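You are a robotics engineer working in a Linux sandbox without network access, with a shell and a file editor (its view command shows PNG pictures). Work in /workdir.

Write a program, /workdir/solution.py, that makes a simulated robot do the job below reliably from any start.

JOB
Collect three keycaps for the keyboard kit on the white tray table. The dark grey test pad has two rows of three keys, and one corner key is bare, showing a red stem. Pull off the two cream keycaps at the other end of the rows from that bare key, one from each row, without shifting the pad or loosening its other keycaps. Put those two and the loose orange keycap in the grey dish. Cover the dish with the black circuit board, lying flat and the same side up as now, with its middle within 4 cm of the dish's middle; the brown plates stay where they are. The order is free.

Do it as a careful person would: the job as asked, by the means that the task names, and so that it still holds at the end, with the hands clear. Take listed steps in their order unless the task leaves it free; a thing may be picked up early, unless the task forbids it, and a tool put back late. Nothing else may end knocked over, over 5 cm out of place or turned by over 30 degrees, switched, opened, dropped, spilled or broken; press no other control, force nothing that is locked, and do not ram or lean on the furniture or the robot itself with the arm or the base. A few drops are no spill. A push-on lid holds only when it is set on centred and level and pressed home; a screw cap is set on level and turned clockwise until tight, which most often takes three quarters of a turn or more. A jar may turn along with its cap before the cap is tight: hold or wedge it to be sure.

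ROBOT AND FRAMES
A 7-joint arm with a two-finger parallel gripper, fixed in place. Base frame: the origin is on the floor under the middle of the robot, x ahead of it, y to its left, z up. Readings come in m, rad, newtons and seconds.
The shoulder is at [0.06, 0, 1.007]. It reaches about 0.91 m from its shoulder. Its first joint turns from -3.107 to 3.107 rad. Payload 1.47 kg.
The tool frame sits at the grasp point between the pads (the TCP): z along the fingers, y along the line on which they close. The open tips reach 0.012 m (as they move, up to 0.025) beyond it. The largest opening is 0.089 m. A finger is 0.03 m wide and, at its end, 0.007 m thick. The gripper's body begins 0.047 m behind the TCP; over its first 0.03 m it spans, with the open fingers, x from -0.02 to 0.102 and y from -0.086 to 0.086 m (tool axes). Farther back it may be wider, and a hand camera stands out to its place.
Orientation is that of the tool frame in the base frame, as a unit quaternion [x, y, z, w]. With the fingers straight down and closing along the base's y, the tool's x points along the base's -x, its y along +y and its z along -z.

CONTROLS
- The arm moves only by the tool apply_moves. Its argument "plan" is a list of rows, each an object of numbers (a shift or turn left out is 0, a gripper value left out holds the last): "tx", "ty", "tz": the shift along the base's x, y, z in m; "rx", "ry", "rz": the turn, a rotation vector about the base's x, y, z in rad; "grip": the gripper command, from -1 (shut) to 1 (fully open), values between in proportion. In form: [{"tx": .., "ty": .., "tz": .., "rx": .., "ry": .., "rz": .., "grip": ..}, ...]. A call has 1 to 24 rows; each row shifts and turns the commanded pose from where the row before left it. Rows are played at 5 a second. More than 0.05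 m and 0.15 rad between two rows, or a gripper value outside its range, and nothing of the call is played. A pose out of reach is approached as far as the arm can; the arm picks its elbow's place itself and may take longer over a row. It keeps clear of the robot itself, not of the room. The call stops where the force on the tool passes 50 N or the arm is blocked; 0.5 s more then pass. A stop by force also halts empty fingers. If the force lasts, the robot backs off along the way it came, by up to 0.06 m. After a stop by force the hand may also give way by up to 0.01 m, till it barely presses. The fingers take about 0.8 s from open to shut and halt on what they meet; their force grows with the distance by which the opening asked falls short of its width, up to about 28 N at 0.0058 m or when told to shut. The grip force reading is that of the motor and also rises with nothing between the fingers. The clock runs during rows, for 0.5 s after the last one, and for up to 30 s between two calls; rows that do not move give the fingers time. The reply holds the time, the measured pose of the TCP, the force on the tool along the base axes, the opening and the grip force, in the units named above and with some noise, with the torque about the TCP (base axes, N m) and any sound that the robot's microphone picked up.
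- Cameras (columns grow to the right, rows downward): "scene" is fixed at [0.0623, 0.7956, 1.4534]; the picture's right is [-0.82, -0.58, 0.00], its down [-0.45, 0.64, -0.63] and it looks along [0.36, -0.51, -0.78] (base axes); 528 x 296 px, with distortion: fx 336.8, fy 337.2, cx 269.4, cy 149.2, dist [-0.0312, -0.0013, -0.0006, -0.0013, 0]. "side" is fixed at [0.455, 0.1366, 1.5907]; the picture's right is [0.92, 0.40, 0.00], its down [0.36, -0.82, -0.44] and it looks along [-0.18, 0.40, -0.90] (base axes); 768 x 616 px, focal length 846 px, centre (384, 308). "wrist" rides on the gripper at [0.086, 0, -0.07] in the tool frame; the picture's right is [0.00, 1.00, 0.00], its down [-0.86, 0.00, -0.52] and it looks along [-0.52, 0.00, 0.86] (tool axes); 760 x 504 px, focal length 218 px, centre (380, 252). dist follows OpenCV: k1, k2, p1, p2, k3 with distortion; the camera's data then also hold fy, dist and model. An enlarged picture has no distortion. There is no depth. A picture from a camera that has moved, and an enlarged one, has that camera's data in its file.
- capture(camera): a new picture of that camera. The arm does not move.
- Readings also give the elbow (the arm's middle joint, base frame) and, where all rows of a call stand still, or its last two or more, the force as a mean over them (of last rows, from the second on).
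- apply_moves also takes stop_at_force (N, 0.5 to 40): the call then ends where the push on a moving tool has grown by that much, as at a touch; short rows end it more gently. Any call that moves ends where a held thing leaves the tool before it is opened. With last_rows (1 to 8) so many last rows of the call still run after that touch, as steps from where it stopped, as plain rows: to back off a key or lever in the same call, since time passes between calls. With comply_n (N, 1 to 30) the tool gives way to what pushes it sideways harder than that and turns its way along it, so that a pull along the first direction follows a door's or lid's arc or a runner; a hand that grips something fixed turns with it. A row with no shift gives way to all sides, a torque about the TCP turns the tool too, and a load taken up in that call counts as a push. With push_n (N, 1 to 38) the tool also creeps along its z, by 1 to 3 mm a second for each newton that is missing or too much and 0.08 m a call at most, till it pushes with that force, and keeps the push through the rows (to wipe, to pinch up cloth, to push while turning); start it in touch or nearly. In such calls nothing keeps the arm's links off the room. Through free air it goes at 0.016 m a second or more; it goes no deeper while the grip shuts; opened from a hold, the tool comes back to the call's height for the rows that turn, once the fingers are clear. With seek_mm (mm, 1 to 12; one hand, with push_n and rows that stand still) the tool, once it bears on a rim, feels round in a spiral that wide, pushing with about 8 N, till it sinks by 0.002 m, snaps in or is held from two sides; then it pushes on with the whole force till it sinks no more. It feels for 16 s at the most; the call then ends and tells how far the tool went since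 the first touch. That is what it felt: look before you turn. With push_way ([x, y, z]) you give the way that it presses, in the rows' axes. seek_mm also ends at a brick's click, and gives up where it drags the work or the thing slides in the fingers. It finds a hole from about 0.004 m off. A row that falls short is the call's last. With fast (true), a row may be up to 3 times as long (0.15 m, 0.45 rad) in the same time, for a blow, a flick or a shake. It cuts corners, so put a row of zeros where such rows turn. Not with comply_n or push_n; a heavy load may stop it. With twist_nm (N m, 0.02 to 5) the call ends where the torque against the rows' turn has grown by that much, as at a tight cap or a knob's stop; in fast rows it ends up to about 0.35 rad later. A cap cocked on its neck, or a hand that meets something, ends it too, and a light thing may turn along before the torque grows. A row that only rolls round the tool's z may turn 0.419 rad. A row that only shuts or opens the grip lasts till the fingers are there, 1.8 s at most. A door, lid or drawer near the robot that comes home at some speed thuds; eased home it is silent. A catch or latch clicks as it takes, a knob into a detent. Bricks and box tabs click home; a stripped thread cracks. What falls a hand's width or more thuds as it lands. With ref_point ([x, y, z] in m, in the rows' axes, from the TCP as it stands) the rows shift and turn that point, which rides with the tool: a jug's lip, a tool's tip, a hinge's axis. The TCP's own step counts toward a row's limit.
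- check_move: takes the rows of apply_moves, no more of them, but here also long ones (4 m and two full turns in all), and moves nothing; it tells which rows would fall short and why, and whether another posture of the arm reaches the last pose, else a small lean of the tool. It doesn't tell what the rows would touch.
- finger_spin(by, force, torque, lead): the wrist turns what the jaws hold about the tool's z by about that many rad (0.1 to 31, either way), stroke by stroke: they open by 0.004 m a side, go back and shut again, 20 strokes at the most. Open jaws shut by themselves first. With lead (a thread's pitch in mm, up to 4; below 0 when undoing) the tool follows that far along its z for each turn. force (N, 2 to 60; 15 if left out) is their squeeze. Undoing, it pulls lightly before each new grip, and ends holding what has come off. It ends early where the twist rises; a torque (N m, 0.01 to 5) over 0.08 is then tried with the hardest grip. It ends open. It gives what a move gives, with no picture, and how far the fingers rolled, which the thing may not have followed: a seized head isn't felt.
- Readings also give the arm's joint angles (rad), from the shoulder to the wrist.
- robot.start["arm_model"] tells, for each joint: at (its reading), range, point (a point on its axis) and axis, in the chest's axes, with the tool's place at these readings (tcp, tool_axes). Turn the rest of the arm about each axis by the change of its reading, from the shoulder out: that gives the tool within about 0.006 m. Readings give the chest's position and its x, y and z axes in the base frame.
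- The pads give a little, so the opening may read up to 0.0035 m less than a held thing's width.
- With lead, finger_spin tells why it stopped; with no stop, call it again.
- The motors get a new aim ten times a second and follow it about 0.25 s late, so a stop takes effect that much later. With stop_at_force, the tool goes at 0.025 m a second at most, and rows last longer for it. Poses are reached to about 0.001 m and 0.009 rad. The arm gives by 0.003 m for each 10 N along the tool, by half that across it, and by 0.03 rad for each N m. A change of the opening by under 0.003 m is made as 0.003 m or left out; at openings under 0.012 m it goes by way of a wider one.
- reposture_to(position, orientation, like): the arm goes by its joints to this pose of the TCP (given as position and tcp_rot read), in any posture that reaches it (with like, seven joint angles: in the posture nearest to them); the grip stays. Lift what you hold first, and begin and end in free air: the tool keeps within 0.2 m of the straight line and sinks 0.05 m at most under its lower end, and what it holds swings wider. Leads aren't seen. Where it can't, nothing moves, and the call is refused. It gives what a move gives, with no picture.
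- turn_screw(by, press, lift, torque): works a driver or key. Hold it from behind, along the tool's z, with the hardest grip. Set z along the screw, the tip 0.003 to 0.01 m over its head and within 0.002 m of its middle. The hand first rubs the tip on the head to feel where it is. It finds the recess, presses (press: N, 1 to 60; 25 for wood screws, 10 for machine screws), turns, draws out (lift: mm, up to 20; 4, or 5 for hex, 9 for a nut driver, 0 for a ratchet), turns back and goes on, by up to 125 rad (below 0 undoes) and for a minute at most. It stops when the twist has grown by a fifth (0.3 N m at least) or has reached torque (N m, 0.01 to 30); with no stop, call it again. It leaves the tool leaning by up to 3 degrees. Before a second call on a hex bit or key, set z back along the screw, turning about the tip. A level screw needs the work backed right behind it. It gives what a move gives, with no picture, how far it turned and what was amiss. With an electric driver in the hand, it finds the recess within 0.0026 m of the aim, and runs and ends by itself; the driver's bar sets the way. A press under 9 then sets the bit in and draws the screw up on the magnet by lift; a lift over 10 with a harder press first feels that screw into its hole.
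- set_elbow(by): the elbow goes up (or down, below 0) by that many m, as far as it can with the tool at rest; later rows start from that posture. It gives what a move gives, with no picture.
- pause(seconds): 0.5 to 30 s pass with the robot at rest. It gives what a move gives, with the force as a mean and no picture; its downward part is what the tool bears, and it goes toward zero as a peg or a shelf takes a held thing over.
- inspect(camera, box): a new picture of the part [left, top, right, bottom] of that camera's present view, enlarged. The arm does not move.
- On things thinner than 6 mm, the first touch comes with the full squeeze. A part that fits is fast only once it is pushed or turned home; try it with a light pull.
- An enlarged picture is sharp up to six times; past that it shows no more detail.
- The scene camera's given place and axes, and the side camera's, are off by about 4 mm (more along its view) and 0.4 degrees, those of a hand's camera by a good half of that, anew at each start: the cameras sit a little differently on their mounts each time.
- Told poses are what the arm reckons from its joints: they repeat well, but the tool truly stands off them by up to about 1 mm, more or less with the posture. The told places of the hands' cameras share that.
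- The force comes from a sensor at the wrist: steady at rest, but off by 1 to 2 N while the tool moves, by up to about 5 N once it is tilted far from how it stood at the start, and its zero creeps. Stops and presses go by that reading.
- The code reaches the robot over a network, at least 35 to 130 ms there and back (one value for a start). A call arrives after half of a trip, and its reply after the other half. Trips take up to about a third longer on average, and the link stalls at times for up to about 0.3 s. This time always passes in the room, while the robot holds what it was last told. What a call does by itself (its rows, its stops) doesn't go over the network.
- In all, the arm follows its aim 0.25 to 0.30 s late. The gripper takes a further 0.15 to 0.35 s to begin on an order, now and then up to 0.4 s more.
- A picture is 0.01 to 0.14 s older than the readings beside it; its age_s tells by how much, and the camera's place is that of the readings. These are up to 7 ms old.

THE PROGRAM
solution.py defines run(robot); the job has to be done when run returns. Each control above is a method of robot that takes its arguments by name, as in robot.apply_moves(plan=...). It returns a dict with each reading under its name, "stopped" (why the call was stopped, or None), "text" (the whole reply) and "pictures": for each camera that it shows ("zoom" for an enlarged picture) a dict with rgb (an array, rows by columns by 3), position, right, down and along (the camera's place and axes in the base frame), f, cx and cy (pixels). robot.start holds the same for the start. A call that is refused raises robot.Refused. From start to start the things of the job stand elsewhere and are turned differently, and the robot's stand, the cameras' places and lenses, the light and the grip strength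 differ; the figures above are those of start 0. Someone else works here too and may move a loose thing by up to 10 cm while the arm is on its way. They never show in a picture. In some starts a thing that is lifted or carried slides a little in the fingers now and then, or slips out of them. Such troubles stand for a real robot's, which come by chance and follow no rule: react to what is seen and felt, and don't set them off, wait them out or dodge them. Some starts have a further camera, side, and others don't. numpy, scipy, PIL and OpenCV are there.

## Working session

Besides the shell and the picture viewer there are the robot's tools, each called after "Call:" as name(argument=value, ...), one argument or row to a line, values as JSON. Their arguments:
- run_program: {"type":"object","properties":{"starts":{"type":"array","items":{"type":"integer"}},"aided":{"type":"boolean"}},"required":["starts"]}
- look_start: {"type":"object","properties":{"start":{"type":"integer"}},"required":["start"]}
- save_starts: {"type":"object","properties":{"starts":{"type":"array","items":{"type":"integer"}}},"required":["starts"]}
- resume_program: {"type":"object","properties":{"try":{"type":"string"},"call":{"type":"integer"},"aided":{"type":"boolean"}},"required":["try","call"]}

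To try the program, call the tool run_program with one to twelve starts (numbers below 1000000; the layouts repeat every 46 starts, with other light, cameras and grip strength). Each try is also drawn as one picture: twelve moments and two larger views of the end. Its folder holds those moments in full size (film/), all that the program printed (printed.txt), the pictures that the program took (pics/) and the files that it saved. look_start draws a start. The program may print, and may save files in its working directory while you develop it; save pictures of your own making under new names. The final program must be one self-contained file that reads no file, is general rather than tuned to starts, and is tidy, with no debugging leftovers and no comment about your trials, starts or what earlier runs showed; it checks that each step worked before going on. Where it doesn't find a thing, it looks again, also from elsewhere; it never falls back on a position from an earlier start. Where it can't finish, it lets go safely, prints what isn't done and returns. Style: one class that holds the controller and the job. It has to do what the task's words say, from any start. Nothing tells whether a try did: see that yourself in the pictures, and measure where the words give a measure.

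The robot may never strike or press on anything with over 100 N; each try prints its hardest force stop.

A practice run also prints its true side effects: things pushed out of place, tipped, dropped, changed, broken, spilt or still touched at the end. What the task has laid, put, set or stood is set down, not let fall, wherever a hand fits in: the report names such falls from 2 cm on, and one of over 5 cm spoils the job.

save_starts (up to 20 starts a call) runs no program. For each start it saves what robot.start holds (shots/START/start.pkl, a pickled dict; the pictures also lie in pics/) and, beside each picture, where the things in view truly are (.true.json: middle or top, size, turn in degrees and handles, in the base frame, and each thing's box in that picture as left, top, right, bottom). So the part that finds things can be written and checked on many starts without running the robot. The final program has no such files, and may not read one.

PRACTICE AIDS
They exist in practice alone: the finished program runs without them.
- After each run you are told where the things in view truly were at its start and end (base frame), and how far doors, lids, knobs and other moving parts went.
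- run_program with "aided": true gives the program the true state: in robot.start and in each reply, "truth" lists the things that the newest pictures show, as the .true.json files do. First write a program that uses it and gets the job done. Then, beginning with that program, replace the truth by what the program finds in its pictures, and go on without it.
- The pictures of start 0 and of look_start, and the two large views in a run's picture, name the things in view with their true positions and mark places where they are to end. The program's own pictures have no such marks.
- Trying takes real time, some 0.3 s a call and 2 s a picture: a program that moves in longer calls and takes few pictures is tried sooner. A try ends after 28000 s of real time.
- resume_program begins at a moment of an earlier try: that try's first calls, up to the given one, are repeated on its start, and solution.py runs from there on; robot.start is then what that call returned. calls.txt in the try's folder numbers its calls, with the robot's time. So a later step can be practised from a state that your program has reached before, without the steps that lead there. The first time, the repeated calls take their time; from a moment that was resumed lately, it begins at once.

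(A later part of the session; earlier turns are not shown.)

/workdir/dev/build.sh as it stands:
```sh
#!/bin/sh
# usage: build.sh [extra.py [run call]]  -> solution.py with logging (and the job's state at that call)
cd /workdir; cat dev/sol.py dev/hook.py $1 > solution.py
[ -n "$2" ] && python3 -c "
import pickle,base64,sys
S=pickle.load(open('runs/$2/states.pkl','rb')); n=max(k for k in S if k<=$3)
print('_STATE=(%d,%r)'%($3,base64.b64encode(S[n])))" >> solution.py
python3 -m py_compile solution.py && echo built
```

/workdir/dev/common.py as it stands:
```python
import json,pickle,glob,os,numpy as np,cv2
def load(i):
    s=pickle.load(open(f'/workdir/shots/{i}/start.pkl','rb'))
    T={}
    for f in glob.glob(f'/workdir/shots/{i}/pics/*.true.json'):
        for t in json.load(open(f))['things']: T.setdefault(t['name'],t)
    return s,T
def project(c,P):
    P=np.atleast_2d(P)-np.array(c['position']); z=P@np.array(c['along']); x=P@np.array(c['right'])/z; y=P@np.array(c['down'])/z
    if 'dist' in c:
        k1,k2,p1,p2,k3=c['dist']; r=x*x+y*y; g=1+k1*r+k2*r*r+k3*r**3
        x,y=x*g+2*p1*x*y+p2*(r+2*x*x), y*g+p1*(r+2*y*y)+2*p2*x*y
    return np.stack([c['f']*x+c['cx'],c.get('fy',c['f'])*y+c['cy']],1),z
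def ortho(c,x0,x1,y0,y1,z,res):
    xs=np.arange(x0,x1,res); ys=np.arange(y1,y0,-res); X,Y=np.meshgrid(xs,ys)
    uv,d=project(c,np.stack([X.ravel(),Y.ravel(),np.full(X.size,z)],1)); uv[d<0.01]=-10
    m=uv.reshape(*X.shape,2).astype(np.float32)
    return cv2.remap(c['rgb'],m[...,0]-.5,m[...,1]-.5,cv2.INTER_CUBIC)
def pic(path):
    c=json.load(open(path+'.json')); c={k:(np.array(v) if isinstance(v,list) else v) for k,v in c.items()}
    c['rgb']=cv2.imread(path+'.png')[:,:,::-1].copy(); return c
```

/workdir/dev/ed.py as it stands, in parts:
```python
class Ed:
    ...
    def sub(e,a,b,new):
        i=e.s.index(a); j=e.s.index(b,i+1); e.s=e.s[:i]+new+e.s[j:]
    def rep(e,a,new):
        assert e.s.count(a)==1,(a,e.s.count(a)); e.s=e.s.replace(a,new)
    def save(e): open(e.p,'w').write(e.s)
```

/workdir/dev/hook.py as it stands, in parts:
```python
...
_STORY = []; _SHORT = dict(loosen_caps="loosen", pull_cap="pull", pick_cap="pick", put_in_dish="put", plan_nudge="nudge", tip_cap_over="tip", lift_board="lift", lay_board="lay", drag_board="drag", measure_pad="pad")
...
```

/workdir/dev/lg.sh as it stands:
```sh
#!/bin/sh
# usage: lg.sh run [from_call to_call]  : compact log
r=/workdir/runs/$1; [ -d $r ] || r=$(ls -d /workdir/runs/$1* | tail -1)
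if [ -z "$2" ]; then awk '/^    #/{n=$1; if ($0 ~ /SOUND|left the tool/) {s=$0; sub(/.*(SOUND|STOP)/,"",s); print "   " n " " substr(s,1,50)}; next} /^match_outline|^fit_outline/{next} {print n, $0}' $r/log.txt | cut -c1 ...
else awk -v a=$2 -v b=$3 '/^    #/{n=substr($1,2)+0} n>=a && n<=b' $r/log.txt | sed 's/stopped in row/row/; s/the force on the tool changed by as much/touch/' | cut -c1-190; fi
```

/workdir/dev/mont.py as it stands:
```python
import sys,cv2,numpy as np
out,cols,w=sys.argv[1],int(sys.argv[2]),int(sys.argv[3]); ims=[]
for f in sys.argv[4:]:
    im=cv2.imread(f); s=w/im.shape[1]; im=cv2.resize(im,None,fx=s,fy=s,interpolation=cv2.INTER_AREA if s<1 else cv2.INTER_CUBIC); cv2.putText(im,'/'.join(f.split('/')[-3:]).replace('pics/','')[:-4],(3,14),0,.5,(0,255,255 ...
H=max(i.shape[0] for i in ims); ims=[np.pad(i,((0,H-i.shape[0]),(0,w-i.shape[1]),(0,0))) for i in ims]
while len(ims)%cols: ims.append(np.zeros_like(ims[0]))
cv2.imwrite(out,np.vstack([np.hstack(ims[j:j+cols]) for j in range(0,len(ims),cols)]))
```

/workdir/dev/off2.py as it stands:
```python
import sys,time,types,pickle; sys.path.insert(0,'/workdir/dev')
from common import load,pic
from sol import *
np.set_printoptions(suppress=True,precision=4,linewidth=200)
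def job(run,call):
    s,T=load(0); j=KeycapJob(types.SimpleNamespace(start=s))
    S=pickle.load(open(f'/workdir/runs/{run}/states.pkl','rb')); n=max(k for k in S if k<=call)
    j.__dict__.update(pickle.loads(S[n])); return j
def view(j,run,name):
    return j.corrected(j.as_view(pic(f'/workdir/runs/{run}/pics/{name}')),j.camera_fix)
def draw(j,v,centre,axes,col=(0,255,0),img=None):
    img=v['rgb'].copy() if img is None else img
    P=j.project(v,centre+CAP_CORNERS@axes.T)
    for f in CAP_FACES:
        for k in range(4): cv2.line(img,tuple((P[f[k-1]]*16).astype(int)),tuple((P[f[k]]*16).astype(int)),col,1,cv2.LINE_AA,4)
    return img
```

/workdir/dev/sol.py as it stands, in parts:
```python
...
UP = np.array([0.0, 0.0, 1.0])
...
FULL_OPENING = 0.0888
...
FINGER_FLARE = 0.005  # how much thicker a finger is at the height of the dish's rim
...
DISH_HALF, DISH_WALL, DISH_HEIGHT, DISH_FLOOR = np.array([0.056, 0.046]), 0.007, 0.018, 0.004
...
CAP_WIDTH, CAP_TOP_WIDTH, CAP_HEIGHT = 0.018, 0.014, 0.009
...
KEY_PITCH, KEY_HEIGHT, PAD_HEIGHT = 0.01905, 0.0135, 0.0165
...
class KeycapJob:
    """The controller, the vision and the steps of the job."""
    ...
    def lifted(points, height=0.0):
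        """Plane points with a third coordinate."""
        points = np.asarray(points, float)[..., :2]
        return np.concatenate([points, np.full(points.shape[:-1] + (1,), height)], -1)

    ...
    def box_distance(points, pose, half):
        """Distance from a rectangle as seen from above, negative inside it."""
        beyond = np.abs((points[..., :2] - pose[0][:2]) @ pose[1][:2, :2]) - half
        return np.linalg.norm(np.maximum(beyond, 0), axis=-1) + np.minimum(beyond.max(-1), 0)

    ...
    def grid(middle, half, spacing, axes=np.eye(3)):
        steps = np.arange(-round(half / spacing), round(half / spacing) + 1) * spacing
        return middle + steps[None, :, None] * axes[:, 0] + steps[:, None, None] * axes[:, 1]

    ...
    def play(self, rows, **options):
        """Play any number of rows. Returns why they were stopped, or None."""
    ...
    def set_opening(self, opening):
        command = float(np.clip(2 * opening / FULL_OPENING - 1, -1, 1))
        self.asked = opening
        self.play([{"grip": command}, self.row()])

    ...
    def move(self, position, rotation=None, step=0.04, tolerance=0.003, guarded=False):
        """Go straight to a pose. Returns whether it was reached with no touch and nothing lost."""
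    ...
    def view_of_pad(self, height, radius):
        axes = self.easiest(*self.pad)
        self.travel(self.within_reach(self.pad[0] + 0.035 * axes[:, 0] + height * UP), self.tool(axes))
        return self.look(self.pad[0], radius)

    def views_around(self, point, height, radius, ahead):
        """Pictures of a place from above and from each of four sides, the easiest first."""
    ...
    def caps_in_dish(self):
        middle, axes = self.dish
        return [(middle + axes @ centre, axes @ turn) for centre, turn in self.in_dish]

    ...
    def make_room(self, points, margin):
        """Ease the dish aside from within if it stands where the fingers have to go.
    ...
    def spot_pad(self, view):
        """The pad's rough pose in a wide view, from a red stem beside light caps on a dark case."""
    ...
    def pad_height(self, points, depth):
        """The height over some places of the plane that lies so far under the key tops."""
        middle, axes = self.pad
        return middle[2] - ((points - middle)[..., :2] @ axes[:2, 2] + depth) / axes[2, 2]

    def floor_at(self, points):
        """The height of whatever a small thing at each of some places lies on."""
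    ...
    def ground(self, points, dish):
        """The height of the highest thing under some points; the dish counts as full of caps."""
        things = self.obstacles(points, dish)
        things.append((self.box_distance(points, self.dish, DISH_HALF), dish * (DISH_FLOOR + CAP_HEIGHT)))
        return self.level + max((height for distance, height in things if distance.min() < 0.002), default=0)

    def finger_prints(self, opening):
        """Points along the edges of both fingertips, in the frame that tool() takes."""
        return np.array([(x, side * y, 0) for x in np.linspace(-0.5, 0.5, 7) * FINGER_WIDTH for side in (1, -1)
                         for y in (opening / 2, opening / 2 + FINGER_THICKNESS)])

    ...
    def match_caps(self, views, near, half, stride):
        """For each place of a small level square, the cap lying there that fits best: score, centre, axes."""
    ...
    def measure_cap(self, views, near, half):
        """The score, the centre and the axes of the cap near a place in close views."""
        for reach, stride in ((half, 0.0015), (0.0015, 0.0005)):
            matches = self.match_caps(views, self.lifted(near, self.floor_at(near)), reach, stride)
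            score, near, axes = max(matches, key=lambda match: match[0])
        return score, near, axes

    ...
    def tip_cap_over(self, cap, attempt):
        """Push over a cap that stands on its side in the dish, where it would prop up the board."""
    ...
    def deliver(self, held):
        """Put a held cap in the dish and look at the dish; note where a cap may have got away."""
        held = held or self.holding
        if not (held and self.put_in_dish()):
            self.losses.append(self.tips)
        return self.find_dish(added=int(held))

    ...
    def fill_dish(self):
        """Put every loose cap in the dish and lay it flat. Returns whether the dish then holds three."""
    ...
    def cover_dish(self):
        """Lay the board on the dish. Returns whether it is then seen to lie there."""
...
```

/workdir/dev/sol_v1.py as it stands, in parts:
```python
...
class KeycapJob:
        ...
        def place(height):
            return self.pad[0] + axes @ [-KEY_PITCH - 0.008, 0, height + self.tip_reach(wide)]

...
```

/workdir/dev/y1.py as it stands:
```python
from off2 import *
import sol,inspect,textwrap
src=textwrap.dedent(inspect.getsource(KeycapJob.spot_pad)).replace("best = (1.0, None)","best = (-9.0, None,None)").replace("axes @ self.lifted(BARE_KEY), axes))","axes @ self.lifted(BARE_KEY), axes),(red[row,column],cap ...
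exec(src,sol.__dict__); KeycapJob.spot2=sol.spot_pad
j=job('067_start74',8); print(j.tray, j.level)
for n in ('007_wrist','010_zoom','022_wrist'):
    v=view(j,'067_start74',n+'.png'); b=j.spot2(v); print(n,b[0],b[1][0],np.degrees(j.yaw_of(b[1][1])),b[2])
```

```bash
cd /workdir/dev; sed -i "s/n+'.png'/n/" y1.py; python3 y1.py
```

```text
(array([0.393 , 0.6113, 0.7581]), array([[ 1.    ,  0.0035, -0.    ],
       [-0.0035,  1.    ,  0.    ],
       [ 0.    , -0.    ,  1.    ]])) 0.7431092224163205
007_wrist 1.4948449 [0.5495 0.4763 0.7731] 90.0 (np.float32(0.6249285), array([5.2438, 5.2721, 5.2236], dtype=float32), np.float32(4.2401824), array([4.2413, 4.2817, 4.152 , 2.9978, 4.1051, 2.9828, 4.033 , 2.9175, 4.0526, 2.9634, 4.0128, 2.9672, 4.0358, 3.1944, 4.3206, 4.2173, 4.2232, 4.2302, 3.8915, 3.8103, 3.8383, 3.9072], dtype=float32))
010_zoom 0.699213 [0.5615 0.4823 0.7731] 90.0 (np.float32(0.8021186), array([4.9226, 4.9755, 4.9115], dtype=float32), np.float32(4.724787), array([4.7177, 4.8031, 4.6216, 3.1007, 4.5266, 2.8076, 4.4394, 2.798 , 4.3639, 2.8274, 4.2898, 2.8236, 4.2173, 3.1704, 4.5884, 4.6583, 4.7256, 4.7874, 3.6233, 3.6141, 3.6742, 4.104 ], dtype=float32))
022_wrist 1.3332844 [0.5495 0.4768 0.7731] 93.0 (np.float32(0.74707437), array([5.1401, 5.2238, 5.1688], dtype=float32), np.float32(4.3255453), array([4.3259, 4.435 , 4.2509, 4.033 , 4.1935, 2.9124, 4.1643, 2.9284, 4.1184, 2.8996, 4.1092, 2.8701, 4.0912, 2.843 , 4.2789, 4.252 , 4.3222, 4.4728, 3.7648, 3.7214, 3.7439, 4.0009], dtype=float32))
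```

```bash
cd /workdir; grep -l 'passed its limit' runs/*/log.txt; grep -h -B3 'passed its limit' runs/*/log.txt | cut -c1-200 | head -40; sed -n 222,228p runs/067_start54/log.txt | cut -c1-200; sed -n 250,285p runs/067_start54/log.txt | cut -c1-160; ls runs/067_start54/pics | grep png | tail -16; cd dev; python3 -c "
from off2 import *
j=job('067_start54',130); print(j.tray)"
```

```text
runs/060_start1/log.txt
runs/067_start54/log.txt
    #150 apply16 t226 p[0.341, 0.5069, 0.7653] F[0.2, -0.1, 0.4] M[0.02, 0.03, 0.0] w0.0260 g0 j7 0.85 STOP stopped in row 9: the force on the tool changed by as much a
touch_down -> 0.0004
    #151 apply1 t227 p[0.341, 0.5069, 0.7653] F[0.2, -0.1, 0.1] M[0.01, 0.04, -0.01] w0.0260 g0 j7 0.85
    #152 apply2 t228 p[0.3405, 0.5073, 0.7663] F[0.05, -0.61, 2.18] M[-0.01, 0.11, 0.01] w0.0163 g22 j7 0.86 STOP stopped in row 1: the force on the tool passed its limit at 
--
    #129 apply16 t210 p[0.3215, 0.3834, 0.7651] F[-0.1, -0.5, 0.9] M[0.04, 0.02, -0.01] w0.0300 g0 j7 1.89 STOP stopped in row 10: the force on the tool changed by as much 
touch_down -> 0.0006
    #130 apply1 t210 p[0.3213, 0.3834, 0.766] F[0.3, -0.4, 0.3] M[0.05, 0.05, -0.01] w0.0300 g0 j7 1.89
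    #131 apply2 t212 p[0.3213, 0.3829, 0.7665] F[-0.08, -0.68, 1.79] M[0.01, 0.07, -0.01] w0.0188 g0 j7 1.89 STOP stopped in row 1: the force on the tool passed its limit at 
spot_orange -> [0.3255, 0.3777, 0.7459]
    #118 apply6 t193 p[0.265, 0.377, 0.825] F[0.4, -0.3, 0.3] M[0.02, 0.06, 0.0] w0.0600 g0 j7 0.97
    #119 apply2 t194 p[0.2656, 0.3784, 0.8162] F[0.1, -0.3, 0.5] M[0.03, 0.02, 0.0] w0.0600 g0 j7 0.95
    #120 inspect {'camera': 'wrist', 'box': [301, 62, 464, 240]}
measure_cap -> (1.0642,[0.3235, 0.3732, 0.7444],A(30.0,tilt 0.0))
locate_cap -> ([0.3235, 0.3732, 0.7444],A(30.0,tilt 0.0))
plan_grasp -> ([0.3209, 0.3828, 0.7444],A(105.0,tilt 0.0),0.0300)
spot_caps -> ((1.0192,[0.3624, 0.4833, 0.7484],A(0.0,tilt 0.0)),(0.9415,[0.3639, 0.5283, 0.7484],A(0.0,tilt 0.0)))
find_dish -> True
    #138 apply11 t225 p[0.3314, 0.4722, 0.9808] F[0.4, -0.3, 0.1] M[0.03, 0.05, -0.01] w0.0600 g0 j7 0.93
    #139 capture {'camera': 'wrist'}
spot_orange -> [0.3237, 0.3782, 0.7459]
    #140 apply6 t228 p[0.264, 0.3778, 0.8247] F[0.4, -0.5, 0.2] M[0.06, 0.05, 0.0] w0.0600 g0 j7 1.00
    #141 apply2 t229 p[0.2641, 0.3781, 0.8154] F[0.2, -0.4, 0.1] M[0.04, 0.02, -0.02] w0.0600 g0 j7 0.99
    #142 inspect {'camera': 'wrist', 'box': [298, 63, 462, 241]}
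measure_cap -> (1.0268,[0.3237, 0.3747, 0.7444],A(15.0,tilt 0.0))
locate_cap -> ([0.3237, 0.3747, 0.7444],A(15.0,tilt 0.0))
plan_grasp -> ([0.3237, 0.3787, 0.7444],A(90.0,tilt 0.0),0.0300)
    #143 apply2 t230 p[0.2638, 0.3779, 0.8248] F[0.4, -0.5, 0.4] M[0.05, 0.05, -0.02] w0.0600 g0 j7 1.01
    #144 apply13 t234 p[0.3237, 0.3795, 0.8251] F[0.3, -0.4, 0.1] M[0.04, 0.03, -0.01] w0.0600 g0 j7 2.32
    #145 apply2 t235 p[0.3233, 0.3784, 0.8107] F[0.5, -0.4, 0.4] M[0.03, 0.07, -0.01] w0.0600 g0 j7 2.29
    #146 inspect {'camera': 'wrist', 'box': [318, 188, 442, 296]}
measure_cap -> (1.0050,[0.3242, 0.3742, 0.7444],A(10.0,tilt 0.0))
    #147 apply2 t237 p[0.3233, 0.3784, 0.8107] F[0.4, -0.46, 0.31] M[0.04, 0.05, 0.0] w0.0300 g0 j7 2.29
    #148 apply4 t238 p[0.3247, 0.3784, 0.787] F[0.4, -0.5, 0.3] M[0.04, 0.05, 0.0] w0.0300 g0 j7 2.24
    #149 apply10 t241 p[0.3248, 0.3792, 0.7687] F[0.2, -0.5, 0.5] M[0.06, 0.01, -0.01] w0.0300 g0 j7 2.20
    #150 apply16 t244 p[0.3245, 0.3793, 0.765] F[0.6, -0.4, 1.1] M[0.05, 0.08, -0.01] w0.0300 g0 j7 2.20 STOP stopped in row 10: the force on the tool changed b
touch_down -> 0.0005
    #151 apply1 t244 p[0.3245, 0.3792, 0.7657] F[0.5, -0.4, 0.4] M[0.03, 0.07, -0.01] w0.0300 g0 j7 2.20
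    #152 apply2 t246 p[0.3246, 0.3792, 0.7659] F[0.45, -0.36, 0.61] M[0.05, 0.06, -0.01] w0.0167 g16 j7 2.20
      TRUTH orange keycap ([0.325, 0.377, 0.745], 0.0, 0)
    #153 apply7 t248 p[0.3253, 0.3788, 0.8066] F[0.3, -0.6, 0.5] M[0.07, 0.04, -0.01] w0.0167 g17 j7 2.28
      TRUTH orange keycap ([0.326, 0.377, 0.785], 0.0, 0)
pick_cap -> True
plan_release -> ([0.3324, 0.4728, 0.7579],A(180.0,tilt 0.0))
    #154 apply3 t250 p[0.3248, 0.3789, 0.8229] F[0.6, -0.3, 0.3] M[0.03, 0.08, -0.01] w0.0167 g16 j7 2.32
      TRUTH orange keycap ([0.325, 0.377, 0.801], 0.0, 0)
    #155 apply13 t253 p[0.3318, 0.4729, 0.8228] F[0.2, -0.5, 0.4] M[0.06, 0.02, -0.01] w0.0167 g17 j7 0.88
      TRUTH orange keycap ([0.334, 0.473, 0.801], 89.0, 0)
carry -> True
    #156 capture {'camera': 'wrist'}
track_dish -> 0.0015
    #157 apply23 t258 p[0.3319, 0.4726, 0.7767] F[0.2, -0.6, 0.2] M[0.06, 0.03, -0.01] w0.0167 g16 j7 0.85
144_wrist.png
147_zoom.png
152_zoom.png
166_zoom.png
169_wrist.png
172_zoom.png
176_zoom.png
188_wrist.png
197_zoom.png
199_zoom.png
201_zoom.png
204_wrist.png
217_wrist.png
220_wrist.png
227_zoom.png
229_zoom.png
(array([0.3515, 0.5921, 0.7549]), array([[ 1.    , -0.0022,  0.    ],
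       [ 0.0022,  1.    , -0.    ],
       [-0.    ,  0.    ,  1.    ]]))
```

```bash
cd /workdir; cat > dev/lift.py <<'EOF'
import re,glob
for f in sorted(glob.glob('/workdir/runs/06[0-7]*/log.txt')):
    L=[l for l in open(f) if 'TRUTH' not in l]
    for i,l in enumerate(L):
        if l.startswith('touch_down') and i+2<len(L) and ' apply1 ' in L[i+1] and any(x.startswith('measure_cap') for x in L[i-9:i]):
            z=[float(re.search(r'p\[.*?, .*?, (.*?)\]',L[k]).group(1))*1000 for k in (i-1,i+1,i+2)]
            print('%.1f/%.1f/%s'%(z[1]-z[0],z[2]-z[0],re.search(r'F\[.*?, .*?, (.*?)\]',L[i+2]).group(1))+('!' if 'limit' in L[i+2] else ''),end='  ')
EOF
python3 dev/lift.py; echo; sed -n '/^pick_cap/,$p' runs/067_start86/log.txt | grep -v '^    #' | cut -c1-150 | sed -n 1,75p
```

```text
0.0/0.2/0.33  0.0/1.0/2.18!  0.0/0.1/0.41  0.0/0.7/1.02  0.0/0.2/0.09  0.0/0.5/0.99  0.0/0.4/0.34  0.0/0.5/0.36  0.0/0.9/0.72  0.0/0.1/0.42  0.0/0.2/0.55  1.0/2.0/0.08  1.2/1.2/-0.03  0.9/1.4/0.03  1.1/1.4/1.01  1.1/1.6/0.66  1.0/1.1/0.33  0.8/1.0/0.73  1.0/1.5/0.8  0.8/1.0/0.04  1.0/1.7/0.6  1.2/1.2/0.05  0.9/0.8/-0.26  1.3/2.2/0.46  1.0/1.3/0.35  1.0/1.2/-0.1  1.2/1.1/0.14  0.8/1.7/0.96  0.8/1.4/0.33  0.8/1.6/0.11  1.4/1.4/0.05  0.9/2.2/1.34  1.1/2.5/1.8  1.3/1.2/0.05  0.8/1.2/0.12  0.8/0.9/0.25  1.2/1.3/-0.18  1.2/1.2/-0.05  1.4/1.7/0.53  1.2/1.3/0.01  1.0/1.7/1.24  1.1/1.6/0.92  0.8/1.1/0.07  1.0/1.1/0.47  0.8/2.0/1.43  1.2/1.2/0.07  1.0/1.1/0.39  1.1/1.1/-0.21  1.2/1.1/0.15  1.1/1.2/-0.57  0.9/1.4/1.79!  0.7/0.9/0.61  1.2/1.2/-0.05  1.4/1.5/0.26  1.2/1.4/0.95  1.0/1.3/0.1  1.1/1.1/0.35  0.9/1.0/0.6  1.0/1.1/0.59  0.9/1.3/0.73  0.9/1.3/0.35  1.0/1.5/0.73  
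pick_cap -> True
plan_release -> ([0.4153, 0.5259, 0.7582],A(90.0,tilt 0.0))
      TRUTH orange keycap ([0.379, 0.495, 0.762], 0.0, 0)
carry -> False
put_in_dish -> False
track_dish -> 0.0015
spot_caps -> ((0.9314,[0.4258, 0.5679, 0.7487],A(0.0,tilt 180.0)))
spot_caps -> ((0.9690,[0.4273, 0.5709, 0.7487],A(0.0,tilt 0.0)))
spot_caps -> ((1.0025,[0.4273, 0.5709, 0.7487],A(0.0,tilt 0.0)))
spot_caps -> ((0.9383,[0.4273, 0.5694, 0.7487],A(85.0,tilt 0.0)))
find_dish -> True
spot_orange -> [0.3793, 0.4947, 0.7462]
spot_caps -> ((0.9088,[0.4794, 0.4822, 0.7649],A(40.7,tilt 150.0)))
track_pad -> True
measure_cap -> (0.9862,[0.4789, 0.4832, 0.7609],A(40.0,tilt 180.0))
locate_cap -> ([0.4789, 0.4832, 0.7609],A(40.0,tilt 180.0))
plan_grasp -> ([0.4789, 0.4832, 0.7609],A(-20.0,tilt 0.0),0.0326)
measure_cap -> (0.8676,[0.4789, 0.4827, 0.7609],A(45.0,tilt 180.0))
touch_down -> -7e-6
      TRUTH keycap four ([0.48, 0.483, 0.785], 45.0, 179)
pick_cap -> True
plan_release -> ([0.3898, 0.5349, 0.7582],A(-0.0,tilt 0.0))
      TRUTH keycap four ([0.39, 0.535, 0.785], 65.0, 178)
carry -> True
track_dish -> 0.0015
      TRUTH keycap four ([0.391, 0.535, 0.756], 65.0, 178)
      TRUTH keycap four ([0.391, 0.535, 0.749], 65.0, 178)
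touch_down -> 0.0013
      TRUTH keycap four ([0.391, 0.535, 0.748], 66.0, 180)
put_in_dish -> True
track_dish -> 0.0015
spot_caps -> ((0.9883,[0.3898, 0.5349, 0.7487],A(65.0,tilt 180.0)),(0.9671,[0.4273, 0.5694, 0.7487],A(85.0,tilt 0.0)))
find_dish -> True
spot_orange -> [0.3797, 0.4958, 0.7462]
spot_caps -> ()
red_area -> 59e-6
spot_caps -> ((1.0133,[0.3759, 0.4882, 0.7447],A(0.0,tilt 0.0)))
measure_cap -> (0.9329,[0.3794, 0.4922, 0.7447],A(0.0,tilt 0.0))
locate_cap -> None
pick_cap -> False
track_dish -> 0.0000
spot_caps -> ((1.0077,[0.4273, 0.5709, 0.7487],A(0.0,tilt 0.0)),(0.9816,[0.3898, 0.5349, 0.7487],A(65.0,tilt 180.0)))
find_dish -> True
spot_orange -> [0.3805, 0.4946, 0.7462]
spot_caps -> ((0.6026,[0.2811, 0.5024, 0.7523],A(0.0,tilt 180.0)))
measure_cap -> (0.6404,[0.2781, 0.5059, 0.7523],A(0.0,tilt 180.0))
measure_cap -> (0.5805,[0.2801, 0.5069, 0.7523],A(85.0,tilt 180.0))
measure_cap -> (0.5402,[0.2801, 0.5069, 0.7523],A(85.0,tilt 180.0))
locate_cap -> None
pick_cap -> False
track_dish -> 0.0000
spot_caps -> ((0.9823,[0.3898, 0.5349, 0.7487],A(65.0,tilt 180.0)),(0.9482,[0.4273, 0.5709, 0.7487],A(0.0,tilt 0.0)))
find_dish -> True
spot_orange -> [0.3721, 0.4982, 0.7462]
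spot_caps -> ((0.6403,[0.2797, 0.5057, 0.7523],A(85.0,tilt 180.0)))
measure_cap -> (0.6449,[0.2822, 0.5062, 0.7523],A(85.0,tilt 180.0))
measure_cap -> (0.5546,[0.2807, 0.5067, 0.7523],A(85.0,tilt 180.0))
measure_cap -> (0.4950,[0.2807, 0.5052, 0.7523],A(85.0,tilt 180.0))
locate_cap -> None
pick_cap -> False
track_dish -> 0.0000
spot_caps -> ((0.9807,[0.3913, 0.5349, 0.7487],A(65.0,tilt 180.0)),(0.9100,[0.4258, 0.5664, 0.7487],A(0.0,tilt 180.0)))
find_dish -> True
spot_orange -> [0.3729, 0.4981, 0.7462]
spot_caps -> ((0.9492,[0.3831, 0.4889, 0.7447],A(0.0,tilt 0.0)),(0.6276,[0.2841, 0.5084, 0.7552],A(0.0,tilt 150.0)))
measure_cap -> (0.9864,[0.3756, 0.4959, 0.7487],A(0.0,tilt 0.0))
locate_cap -> None
pick_cap -> False
track_dish -> 0.0000
spot_caps -> ((0.9836,[0.3913, 0.5349, 0.7487],A(65.0,tilt 180.0)),(0.9477,[0.4273, 0.5709, 0.7487],A(0.0,tilt 0.0)))
find_dish -> True
spot_orange -> [0.3727, 0.4983, 0.7462]
spot_caps -> ()
spot_caps -> ((0.9610,[0.384, 0.4904, 0.7447],A(0.0,tilt 0.0)),(0.6159,[0.282, 0.5069, 0.7523],A(85.0,tilt 180.0)))
spot_caps -> ((0.8027,[0.3846, 0.4874, 0.7496],A(162.2,tilt 25.0)))
```

```bash
cd /workdir; grep -n -A8 'plan_release -> (\[0.4153' runs/067_start86/log.txt | cut -c1-190; grep -n -B12 -A6 'locate_cap -> None' runs/067_start86/log.txt | sed -n 1,20p | cut -c1-120; python3 - <<'EOF'
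import json,glob
out=[]
for f in sorted(glob.glob('/workdir/runs/067_start86/pics/*_zoom.json')):
    d=json.load(open(f)); out.append(f.split('/')[-1][:3]+str([round(x,2) for x in d['position']]))
print(' '.join(out[16:44]))
EOF
```

```text
220:plan_release -> ([0.4153, 0.5259, 0.7582],A(90.0,tilt 0.0))
221-    #124 apply6 t197 p[0.4118, 0.5214, 0.8062] F[0.1, -0.3, 0.1] M[0.02, 0.01, -0.01] w0.0058 g2 j7 2.15 STOP stopped in row 5: the held thing left the tool; the commande
222-      TRUTH orange keycap ([0.379, 0.495, 0.762], 0.0, 0)
223-carry -> False
224-put_in_dish -> False
225-    #125 apply2 t198 p[0.4117, 0.5215, 0.8255] F[0.8, -0.1, 0.1] M[0.0, 0.12, -0.01] w0.0079 g0 j7 2.17
226-    #126 apply2 t200 p[0.4119, 0.5214, 0.8253] F[0.75, -0.16, 0.06] M[0.02, 0.13, -0.01] w0.0605 g0 j7 2.17
227-    #127 apply4 t201 p[0.4057, 0.6048, 0.8471] F[0.8, -0.2, 0.1] M[0.02, 0.11, -0.01] w0.0605 g0 j7 2.36
228-    #128 inspect {'camera': 'wrist', 'box': [259, 0, 504, 270]}
294-spot_orange -> [0.3797, 0.4958, 0.7462]
295-    #166 apply4 t286 p[0.4478, 0.5211, 0.8894] F[0.3, 0.1, 0.4] M[-0.02, 0.03, -0.01] w0.0605 g0 j7 -2.22
296-    #167 inspect {'camera': 'wrist', 'box': [257, 3, 504, 277]}
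297-spot_caps -> ()
298-    #168 apply13 t300 p[0.4119, 0.4863, 0.8914] F[0.5, -0.2, 0.0] M[0.01, 0.07, -0.01] w0.0605 g0 j7 -0.74
299-    #169 inspect {'camera': 'wrist', 'box': [259, 7, 503, 277]}
300-red_area -> 59e-6
301-spot_caps -> ((1.0133,[0.3759, 0.4882, 0.7447],A(0.0,tilt 0.0)))
302-    #170 apply4 t314 p[0.3752, 0.428, 0.8249] F[0.3, -0.4, 0.3] M[0.06, 0.04, -0.01] w0.0605 g0 j7 -0.76
303-    #171 apply2 t315 p[0.377, 0.429, 0.8153] F[0.3, -0.2, 0.1] M[0.01, 0.04, -0.01] w0.0605 g0 j7 -0.75
304-    #172 inspect {'camera': 'wrist', 'box': [298, 64, 460, 241]}
305-measure_cap -> (0.9329,[0.3794, 0.4922, 0.7447],A(0.0,tilt 0.0))
306:locate_cap -> None
307-pick_cap -> False
308-    #173 apply2 t317 p[0.3766, 0.4282, 0.8245] F[0.3, -0.3, 0.4] M[0.02, 0.03, -0.02] w0.0605 g0 j7 -0.74
309-    #174 apply3 t318 p[0.4054, 0.4951, 0.8484] F[0.3, -0.4, 0.3] M[0.05, 0.03, -0.01] w0.0605 g0 j7 -0.72
310-    #175 inspect {'camera': 'wrist', 'box': [259, 0, 502, 269]}
311-track_dish -> 0.0000
312-spot_caps -> ((1.0077,[0.4273, 0.5709, 0.7487],A(0.0,tilt 0.0)),(0.9816,[0.3898, 0.5349, 0.7487],A(65.0,tilt 180.0))
--
107[0.58, 0.48, 0.89] 129[0.44, 0.55, 0.92] 132[0.57, 0.47, 0.92] 137[0.36, 0.44, 0.89] 142[0.37, 0.36, 0.88] 156[0.41, 0.52, 0.92] 158[0.44, 0.55, 0.92] 161[0.41, 0.58, 0.92] 163[0.38, 0.55, 0.92] 168[0.36, 0.52, 0.96] 171[0.47, 0.47, 0.92] 173[0.45, 0.48, 0.91] 176[0.4, 0.51, 0.88] 196[0.37, 0.55, 0.92] 200[0.36, 0.52, 0.96] 203[0.41, 0.57, 0.96] 207[0.38, 0.51, 0.89] 210[0.4, 0.58, 0.92] 214[0.33, 0.43, 0.96] 218[0.26, 0.5, 0.89] 220[0.28, 0.53, 0.9] 223[0.31, 0.5, 0.89] 225[0.44, 0.55, 0.92] 230[0.27, 0.5, 0.96] 232[0.31, 0.51, 0.9] 234[0.28, 0.53, 0.9] 238[0.28, 0.48, 0.89] 240[0.4, 0.52, 0.92]
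```

```bash
cd /workdir/runs/067_start86/pics; python3 /workdir/dev/mont.py /workdir/dev/m.png 4 380 156_zoom.png 158_zoom.png 207_zoom.png 218_zoom.png
```

```text
(no output)
```

View /workdir/dev/m.png

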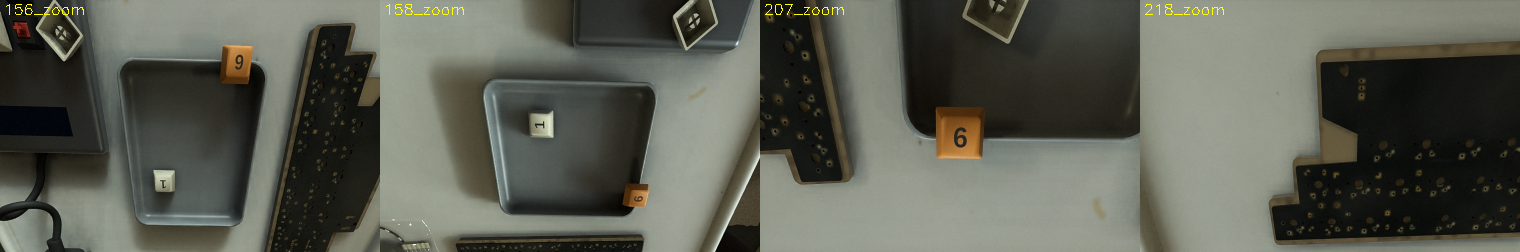

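```bash
cd /workdir/dev; cat > p9.py <<'EOF'
from ed import Ed
e=Ed()
# pad: wider digit association, lower bar in wide views
e.rep('''        pairs = max((np.argwhere(np.linalg.norm(offsets - shift, axis=2) < 0.003)
                     for shift in offsets.reshape(-1, 2) if np.linalg.norm(shift) < KEY_PITCH / 2),
                    key=len, default=np.zeros((0, 2), int))
''','''        shifts = sorted(offsets.reshape(-1, 2), key=np.linalg.norm)
        pairs = max((np.argwhere(np.linalg.norm(offsets - shift, axis=2) < 0.003)
                     for shift in shifts if np.linalg.norm(shift) < 0.016), key=len, default=np.zeros((0, 2), int))
''')
e.rep('''    def spot_pad(self, view):''','''    def spot_pad(self, view, least_score):''')
e.rep('''        best = (1.0, None)
        for row, column in np.argwhere((red''','''        best = (least_score, None)
        for row, column in np.argwhere((red''')
e.rep("self.spot_pad(self.view_of_pad(0.12, 0.1))","self.spot_pad(self.view_of_pad(0.12, 0.1), 1.0)")
e.rep("self.pad = self.spot_pad(wide)","self.pad = self.spot_pad(wide, 0.6)")
# the rim as a floor
e.rep('''        return np.select([self.box_distance(points, self.dish, DISH_HALF) < 0,
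''','''        from_rim = self.box_distance(points, self.dish, DISH_HALF)
        return np.select([np.abs(from_rim) < 0.004, from_rim < 0,
''')
e.rep('''                         [self.level + DISH_FLOOR, self.pad_height(points, CAP_HEIGHT),
''','''                         [self.level + DISH_HEIGHT, self.level + DISH_FLOOR, self.pad_height(points, CAP_HEIGHT),
''')
e.sub('''    def spot_caps(self''','''        caps = []
        for match in sorted(matches''','''    def match_on_floors(self, views, middle, half, stride, wanted=None):
        """The matches in a small square, each at the height of what lies under its place."""
        places = self.grid(middle, half, stride).reshape(-1, 3)
        floors = self.floor_at(places)
        steps = np.round((floors - self.level) / 0.004)
        for step in np.unique(steps[wanted(places)] if wanted else steps):
            near = self.lifted(middle, floors[steps == step].mean())
            yield from compress(self.match_caps(views, near, half, stride), steps == step)

    def spot_caps(self, view, middle, half, wanted):
        """The caps that a view shows in a square at wanted places, best first."""
        matches = [match for tile in self.grid(middle, half - 0.015, 0.03).reshape(-1, 3)
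                   for match in self.match_on_floors([view], tile, 0.015, 0.0015, wanted)]
''')
e.rep("& (self.box_distance(places, self.dish, DISH_HALF) > 0.003)","& (self.box_distance(places, self.dish, DISH_HALF) > -0.004)")
e.rep('''            matches = self.match_caps(views, self.lifted(near, self.floor_at(near)), reach, stride)
            score, near, axes = max(matches, key=lambda match: match[0])
''','''            score, near, axes = max(self.match_on_floors(views, near, reach, stride), key=lambda match: match[0])
''')
e.rep('''        views = []
        for view in islice(self.views_around(near, 0.07, 0.05, 0.06), 3):
            views.append(view)
            score, centre, axes = self.measure_cap(views, near, 0.012)
            if score > (0.85 if len(views) == 1 else 0.7) or (len(views) > 1 and score < 0.35):
                break
''','''        # One view does not tell a cap's height, so it is enough only on even ground.
        views, even = [], np.ptp(self.floor_at(self.grid(near, 0.015, 0.003))) < 0.002
        for view in islice(self.views_around(near, 0.07, 0.05, 0.06), 3):
            views.append(view)
            score, centre, axes = self.measure_cap(views, near, 0.012)
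            if (even and score > 0.85) or (len(views) > 1 and not 0.35 < score < 0.7):
                break
''')
e.rep('''        if self.make_room(place + self.finger_prints(opening + 2 * FINGER_FLARE) @ axes.T, 0.003):
            return False
''','''        if (place[2] < self.level + DISH_HEIGHT + 0.002
                and self.make_room(place + self.finger_prints(opening + 2 * FINGER_FLARE) @ axes.T, 0.003)):
            return False
''')
e.rep("            self.play([self.row(0.0015 * UP)])","            self.play([self.row(0.0025 * UP)])")
e.rep('''            standing = [cap for cap in self.caps_in_dish() if abs(cap[1][2, 2]) < 0.8]
            if not standing:
                break
            self.tip_cap_over(standing[0], attempt // 2)
''','''            # While one is missing, any cap may be lying on it.
            raised = [cap for cap in self.caps_in_dish() if abs(cap[1][2, 2]) < 0.95 or len(self.in_dish) < 3]
            if not raised:
                break
            self.tip_cap_over(raised[attempt % len(raised)], attempt // 2)
''')
e.rep('''"""Push over a cap that stands on its side in the dish, where it would prop up the board."""''','''"""Push over a cap that stands or leans in the dish, where it would prop up the board."""''')
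e.save()
EOF
cat ed.py; python3 p9.py; sed -n '/def match_on_floors/,/def lies_astray/p' sol.py; awk 'length>120{print FILENAME": "FNR": "length}' sol.py; grep -h '^spot_caps' ../runs/06[4-7]*/log.txt | grep -o '0.74[78][0-9]\],A([^)]*)\|0.75[0-4][0-9]\],A([^)]*)' | grep -o 'tilt [0-9]*' | sort | uniq -c
```

```text
class Ed:
    def __init__(e,p='/workdir/dev/sol.py'): e.p=p; e.s=open(p).read()
    def sub(e,a,b,new):
        i=e.s.index(a); j=e.s.index(b,i+1); e.s=e.s[:i]+new+e.s[j:]
    def rep(e,a,new):
        assert e.s.count(a)==1,(a,e.s.count(a)); e.s=e.s.replace(a,new)
    def save(e): open(e.p,'w').write(e.s)
    def match_on_floors(self, views, middle, half, stride, wanted=None):
        """The matches in a small square, each at the height of what lies under its place."""
        places = self.grid(middle, half, stride).reshape(-1, 3)
        floors = self.floor_at(places)
        steps = np.round((floors - self.level) / 0.004)
        for step in np.unique(steps[wanted(places)] if wanted else steps):
            near = self.lifted(middle, floors[steps == step].mean())
            yield from compress(self.match_caps(views, near, half, stride), steps == step)

    def spot_caps(self, view, middle, half, wanted):
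        """The caps that a view shows in a square at wanted places, best first."""
        matches = [match for tile in self.grid(middle, half - 0.015, 0.03).reshape(-1, 3)
                   for match in self.match_on_floors([view], tile, 0.015, 0.0015, wanted)]
        caps = []
        for match in sorted(matches, key=lambda match: -match[0]):
            if match[0] > 0.6 and all(
                    np.linalg.norm((match[1] - cap[1])[:2]) > (0.014 if match[0] > 0.7 else 0.021) for cap in caps):
                caps.append(match)
        return [cap for cap in caps if wanted(cap[1]) and not self.shows_stem(view, cap[1])]

    def lies_astray(self, places):
    192 tilt 0
      4 tilt 102
     27 tilt 180
```

```bash
cd /workdir/dev; cat > r1.py <<'EOF'

def _main(job):
    job.asked = 0.008
    print(job.deliver(False), job.fill_dish(), job.cover_dish())
EOF
cd ..; sh dev/build.sh dev/r1.py 067_start86 124
```

```text
built
```

Call:
resume_program(
  try="067_start86",
  call=124,
  aided=true,
)

```text
start 86: the program ran to its end; ended at 357 s after 96 calls; force stops 0; side effects: none; picture: runs/068_start86/film.png
truly, at the start (base frame, m): keycap four middle [0.501, 0.465, 0.765], turned 0.0 degrees; test dish top [0.405, 0.55, 0.744], turned -90.0 degrees; keycap one middle [0.501, 0.484, 0.765], turned 0.0 degrees; orange keycap middle [0.339, 0.442, 0.744], turned 16.0 degrees; black circuit board middle [0.287, 0.568, 0.747], turned -90.0 degrees; grey test dish middle [0.405, 0.55, 0.749], turned -90.0 degrees; six-key test pad middle [0.52, 0.5, 0.751], turned 0.0 degrees; kitchen scale middle [0.02, 0.43, 0.749], turned -90.0 degrees; brown stepped plate middle [0.286, 0.566, 0.744], turned -90.0 degrees; brown stepped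 plate middle [0.286, 0.566, 0.741], turned -90.0 degrees; black probe middle [0.007, 0.626, 0.745], turned 0.0 degrees; red probe middle [0.007, 0.671, 0.745], turned -1.0 degrees; audio jack middle [0.243, 0.707, 0.743], turned -97.0 degrees; sponge middle [-0.2, 0.375, 0.756]; reset switch middle [0.235, 0.715, 0.743], turned -114.0 degrees; narrow red and cream diode strip middle [0.284, 0.705, 0.742], turned -177.0 degrees
truly, at the end (base frame, m): keycap four middle [0.389, 0.535, 0.748], turned 90.0 degrees; test dish top [0.405, 0.55, 0.744], turned -90.0 degrees; keycap one middle [0.427, 0.572, 0.748], turned 0.0 degrees; orange keycap middle [0.393, 0.574, 0.748], turned -89.0 degrees; black circuit board middle [0.412, 0.553, 0.759], turned -92.0 degrees; grey test dish middle [0.405, 0.55, 0.749], turned -90.0 degrees; six-key test pad middle [0.52, 0.498, 0.751], turned 0.0 degrees; six-key test pad cord middle [0.529, 0.584, 0.766]; six-key test pad plug middle [0.52, 0.649, 0.761], turned 0.0 degrees; test key one middle [0.501, 0.482, 0.762], slid to -0.0 (shut 0.0, open 0.004); keycap two middle [0.52, 0.482, 0.765], turned 0.0 degrees; test key four middle [0.501, 0.463, 0.762], slid to -0.0 (shut 0.0, open 0.004); keycap three middle [0.539, 0.482, 0.765], turned 0.0 degrees; keycap five middle [0.52, 0.463, 0.765], turned 0.0 degrees; test key six middle [0.539, 0.463, 0.762], slid to -0.0 (shut 0.0, open 0.004); brown stepped plate middle [0.289, 0.568, 0.744], turned -90.0 degrees
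truly, parts that move: test key six slides from 0 (shut) to 4 (open) mm: -0 at the start, -0 to -0 on the way, -0 at the end; test key one slides from 0 (shut) to 4 (open) mm: -0 at the start, -0 to -0 on the way, -0 at the end; test key four slides from 0 (shut) to 4 (open) mm: -0 at the start, -0 to -0 on the way, -0 at the end
True True True
pick+ put+ pick+ put+ lift+ lay
t=356 calls=218 level=0.7402
```

```bash
cd /workdir; sh dev/lg.sh 068 | sed -n 8,70p | cut -c1-150
```

```text
       TRUTH keycap five ([0.52, 0.464, 0.765], 0.0, 0)
       TRUTH brown stepped plate ([0.286, 0.566, 0.744], -90.0, 0)
#128 track_dish -> 0.0015
#128 spot_caps -> ((0.9256,[0.4258, 0.5679, 0.7487],A(0.0,tilt 180.0)))
#128 find_dish -> True
#130 spot_orange -> [0.3725, 0.4983, 0.7462]
#132 red_area -> 50e-6
#132 spot_caps -> ((0.9643,[0.4795, 0.4839, 0.761],A(40.0,tilt 180.0)),(0.8808,[0.3805, 0.4944, 0.7627],A(0.0,tilt 0.0)))
#134 track_pad -> True
#136 measure_cap -> (0.9801,[0.4805, 0.4834, 0.7609],A(40.0,tilt 180.0))
#138 measure_cap -> (0.9732,[0.48, 0.4834, 0.7609],A(40.0,tilt 180.0))
#138 locate_cap -> ([0.48, 0.4834, 0.7609],A(40.0,tilt 180.0))
#138 plan_grasp -> ([0.48, 0.4834, 0.7609],A(-20.0,tilt 0.0),0.0326)
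#141 measure_cap -> (0.8648,[0.479, 0.4824, 0.7609],A(40.0,tilt 180.0))
#146 touch_down -> -0.0002
#148       TRUTH keycap four ([0.478, 0.483, 0.761], 48.0, 177)
#149       TRUTH keycap four ([0.478, 0.483, 0.784], 48.0, 177)
#149 pick_cap -> True
#149 plan_release -> ([0.3928, 0.5349, 0.7582],A(-0.0,tilt 0.0))
#150       TRUTH keycap four ([0.388, 0.535, 0.784], 90.0, 174)
#150 carry -> True
#151 track_dish -> 0.0030
#152       TRUTH keycap four ([0.388, 0.535, 0.754], 90.0, 174)
#153       TRUTH keycap four ([0.388, 0.535, 0.749], 90.0, 174)
#153 touch_down -> 0.0030
#154       TRUTH keycap four ([0.389, 0.535, 0.748], 90.0, 180)
#155 put_in_dish -> True
#159 track_dish -> 0.0030
#159 spot_caps -> ((0.9874,[0.3883, 0.5349, 0.7487],A(0.0,tilt 180.0)),(0.9551,[0.4273, 0.5709, 0.7487],A(85.0,tilt 0.0)))
#159 find_dish -> True
#161 spot_orange -> [0.3804, 0.4963, 0.7462]
#164 measure_cap -> (0.9905,[0.3789, 0.4943, 0.7627],A(0.0,tilt 0.0))
#168 measure_cap -> (0.9660,[0.3789, 0.4948, 0.7627],A(0.0,tilt 0.0))
#168 locate_cap -> ([0.3789, 0.4948, 0.7627],A(0.0,tilt 0.0))
#168 plan_grasp -> ([0.3789, 0.4948, 0.7627],A(-90.0,tilt 0.0),0.0260)
#172 measure_cap -> (1.0546,[0.3789, 0.4948, 0.7627],A(0.0,tilt 0.0))
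#176 touch_down -> 198e-6
#179       TRUTH orange keycap ([0.379, 0.495, 0.784], 0.0, 1)
#179 pick_cap -> True
#179 plan_release -> ([0.3928, 0.5739, 0.7582],A(180.0,tilt 0.0))
#180       TRUTH orange keycap ([0.393, 0.575, 0.784], -89.0, 1)
#180 carry -> True
#181 track_dish -> 0.0015
#182       TRUTH orange keycap ([0.393, 0.574, 0.754], -89.0, 1)
#183       TRUTH orange keycap ([0.393, 0.574, 0.749], -89.0, 1)
#183 touch_down -> 0.0022
#185 put_in_dish -> True
#189 track_dish -> 0.0000
#189 spot_caps -> ((1.0670,[0.3928, 0.5739, 0.7487],A(0.0,tilt 0.0)),(0.9504,[0.3898, 0.5349, 0.7487],A(0.0,tilt 180.0)),(0.9172,[0.4273, 0.5709, 0.74
#189 find_dish -> True
#193 measure_board -> (view,([0.2861, 0.5653, 0.748],A(92.4,tilt 0.7)))
#193 plan_pinch -> (0.0030,0.0760,-0.0349,0.0029)
#196 track_dish -> 0.0000
#199 touch_down -> -119e-6
#204       TRUTH black circuit board ([0.285, 0.569, 0.747], -90.0, 0)
#204       TRUTH brown stepped plate ([0.289, 0.568, 0.744], -90.0, 0)
#205       TRUTH black circuit board ([0.284, 0.567, 0.763], -90.0, 1)
#205 lift_board -> True
#206 track_dish -> 0.0000
#207       TRUTH black circuit board ([0.284, 0.567, 0.766], -90.0, 0)
#208       TRUTH black circuit board ([0.413, 0.553, 0.766], -93.0, 0)
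#208 carry_board -> True
#209 track_dish -> None
```

```bash
cd /workdir/dev; cp sol.py sol_v12.py; cat > drop.py <<'EOF'

# practice only: let go at a random point of some carries, to exercise the recovery
_DROP = dict(cap=0.55, board=0.7, rng=None, left=dict(cap=3, board=2), kind=None)
def _wrap_carry(name, kind):
    f = getattr(KeycapJob, name)
    def g(self, *a, **k):
        if _DROP["rng"] is None: _DROP["rng"] = np.random.default_rng(int(self.robot.start["pictures"]["wrist"]["rgb"].sum()))
        _DROP["kind"] = kind
        try: return f(self, *a, **k)
        finally: _DROP["kind"] = None
    setattr(KeycapJob, name, g)
_wrap_carry("carry", "cap"); _wrap_carry("carry_board", "board")
_play = KeycapJob.play
def _dropping(self, rows, **options):
    kind, rng = _DROP["kind"], _DROP["rng"]
    if kind and len(rows) >= 4 and self.holding and _DROP["left"][kind] and np.hypot(rows[0]["tx"], rows[0]["ty"]) * len(rows) > 0.03 and rng.random() < _DROP[kind]:
        _DROP["left"][kind] -= 1; _DROP["kind"] = None
        part = rng.random(); asked = self.asked; cut = part * (len(rows) - 1); n = int(cut)
        _play(self, rows[:n] + [{k: v * (cut - n) for k, v in rows[n].items()}])
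        self.set_opening(min(self.opening + 0.012, FULL_OPENING)); self.move(self.position + 0.012 * UP, step=0.006); self.set_opening(asked)
        _STORY.append("DROP%.1f" % part); print("DROP", kind, part, file=_LOG)
        return "the held thing left the tool"
    return _play(self, rows, **options)
KeycapJob.play = _dropping
EOF
cd ..; sh dev/build.sh dev/drop.py
```

```text
built
```

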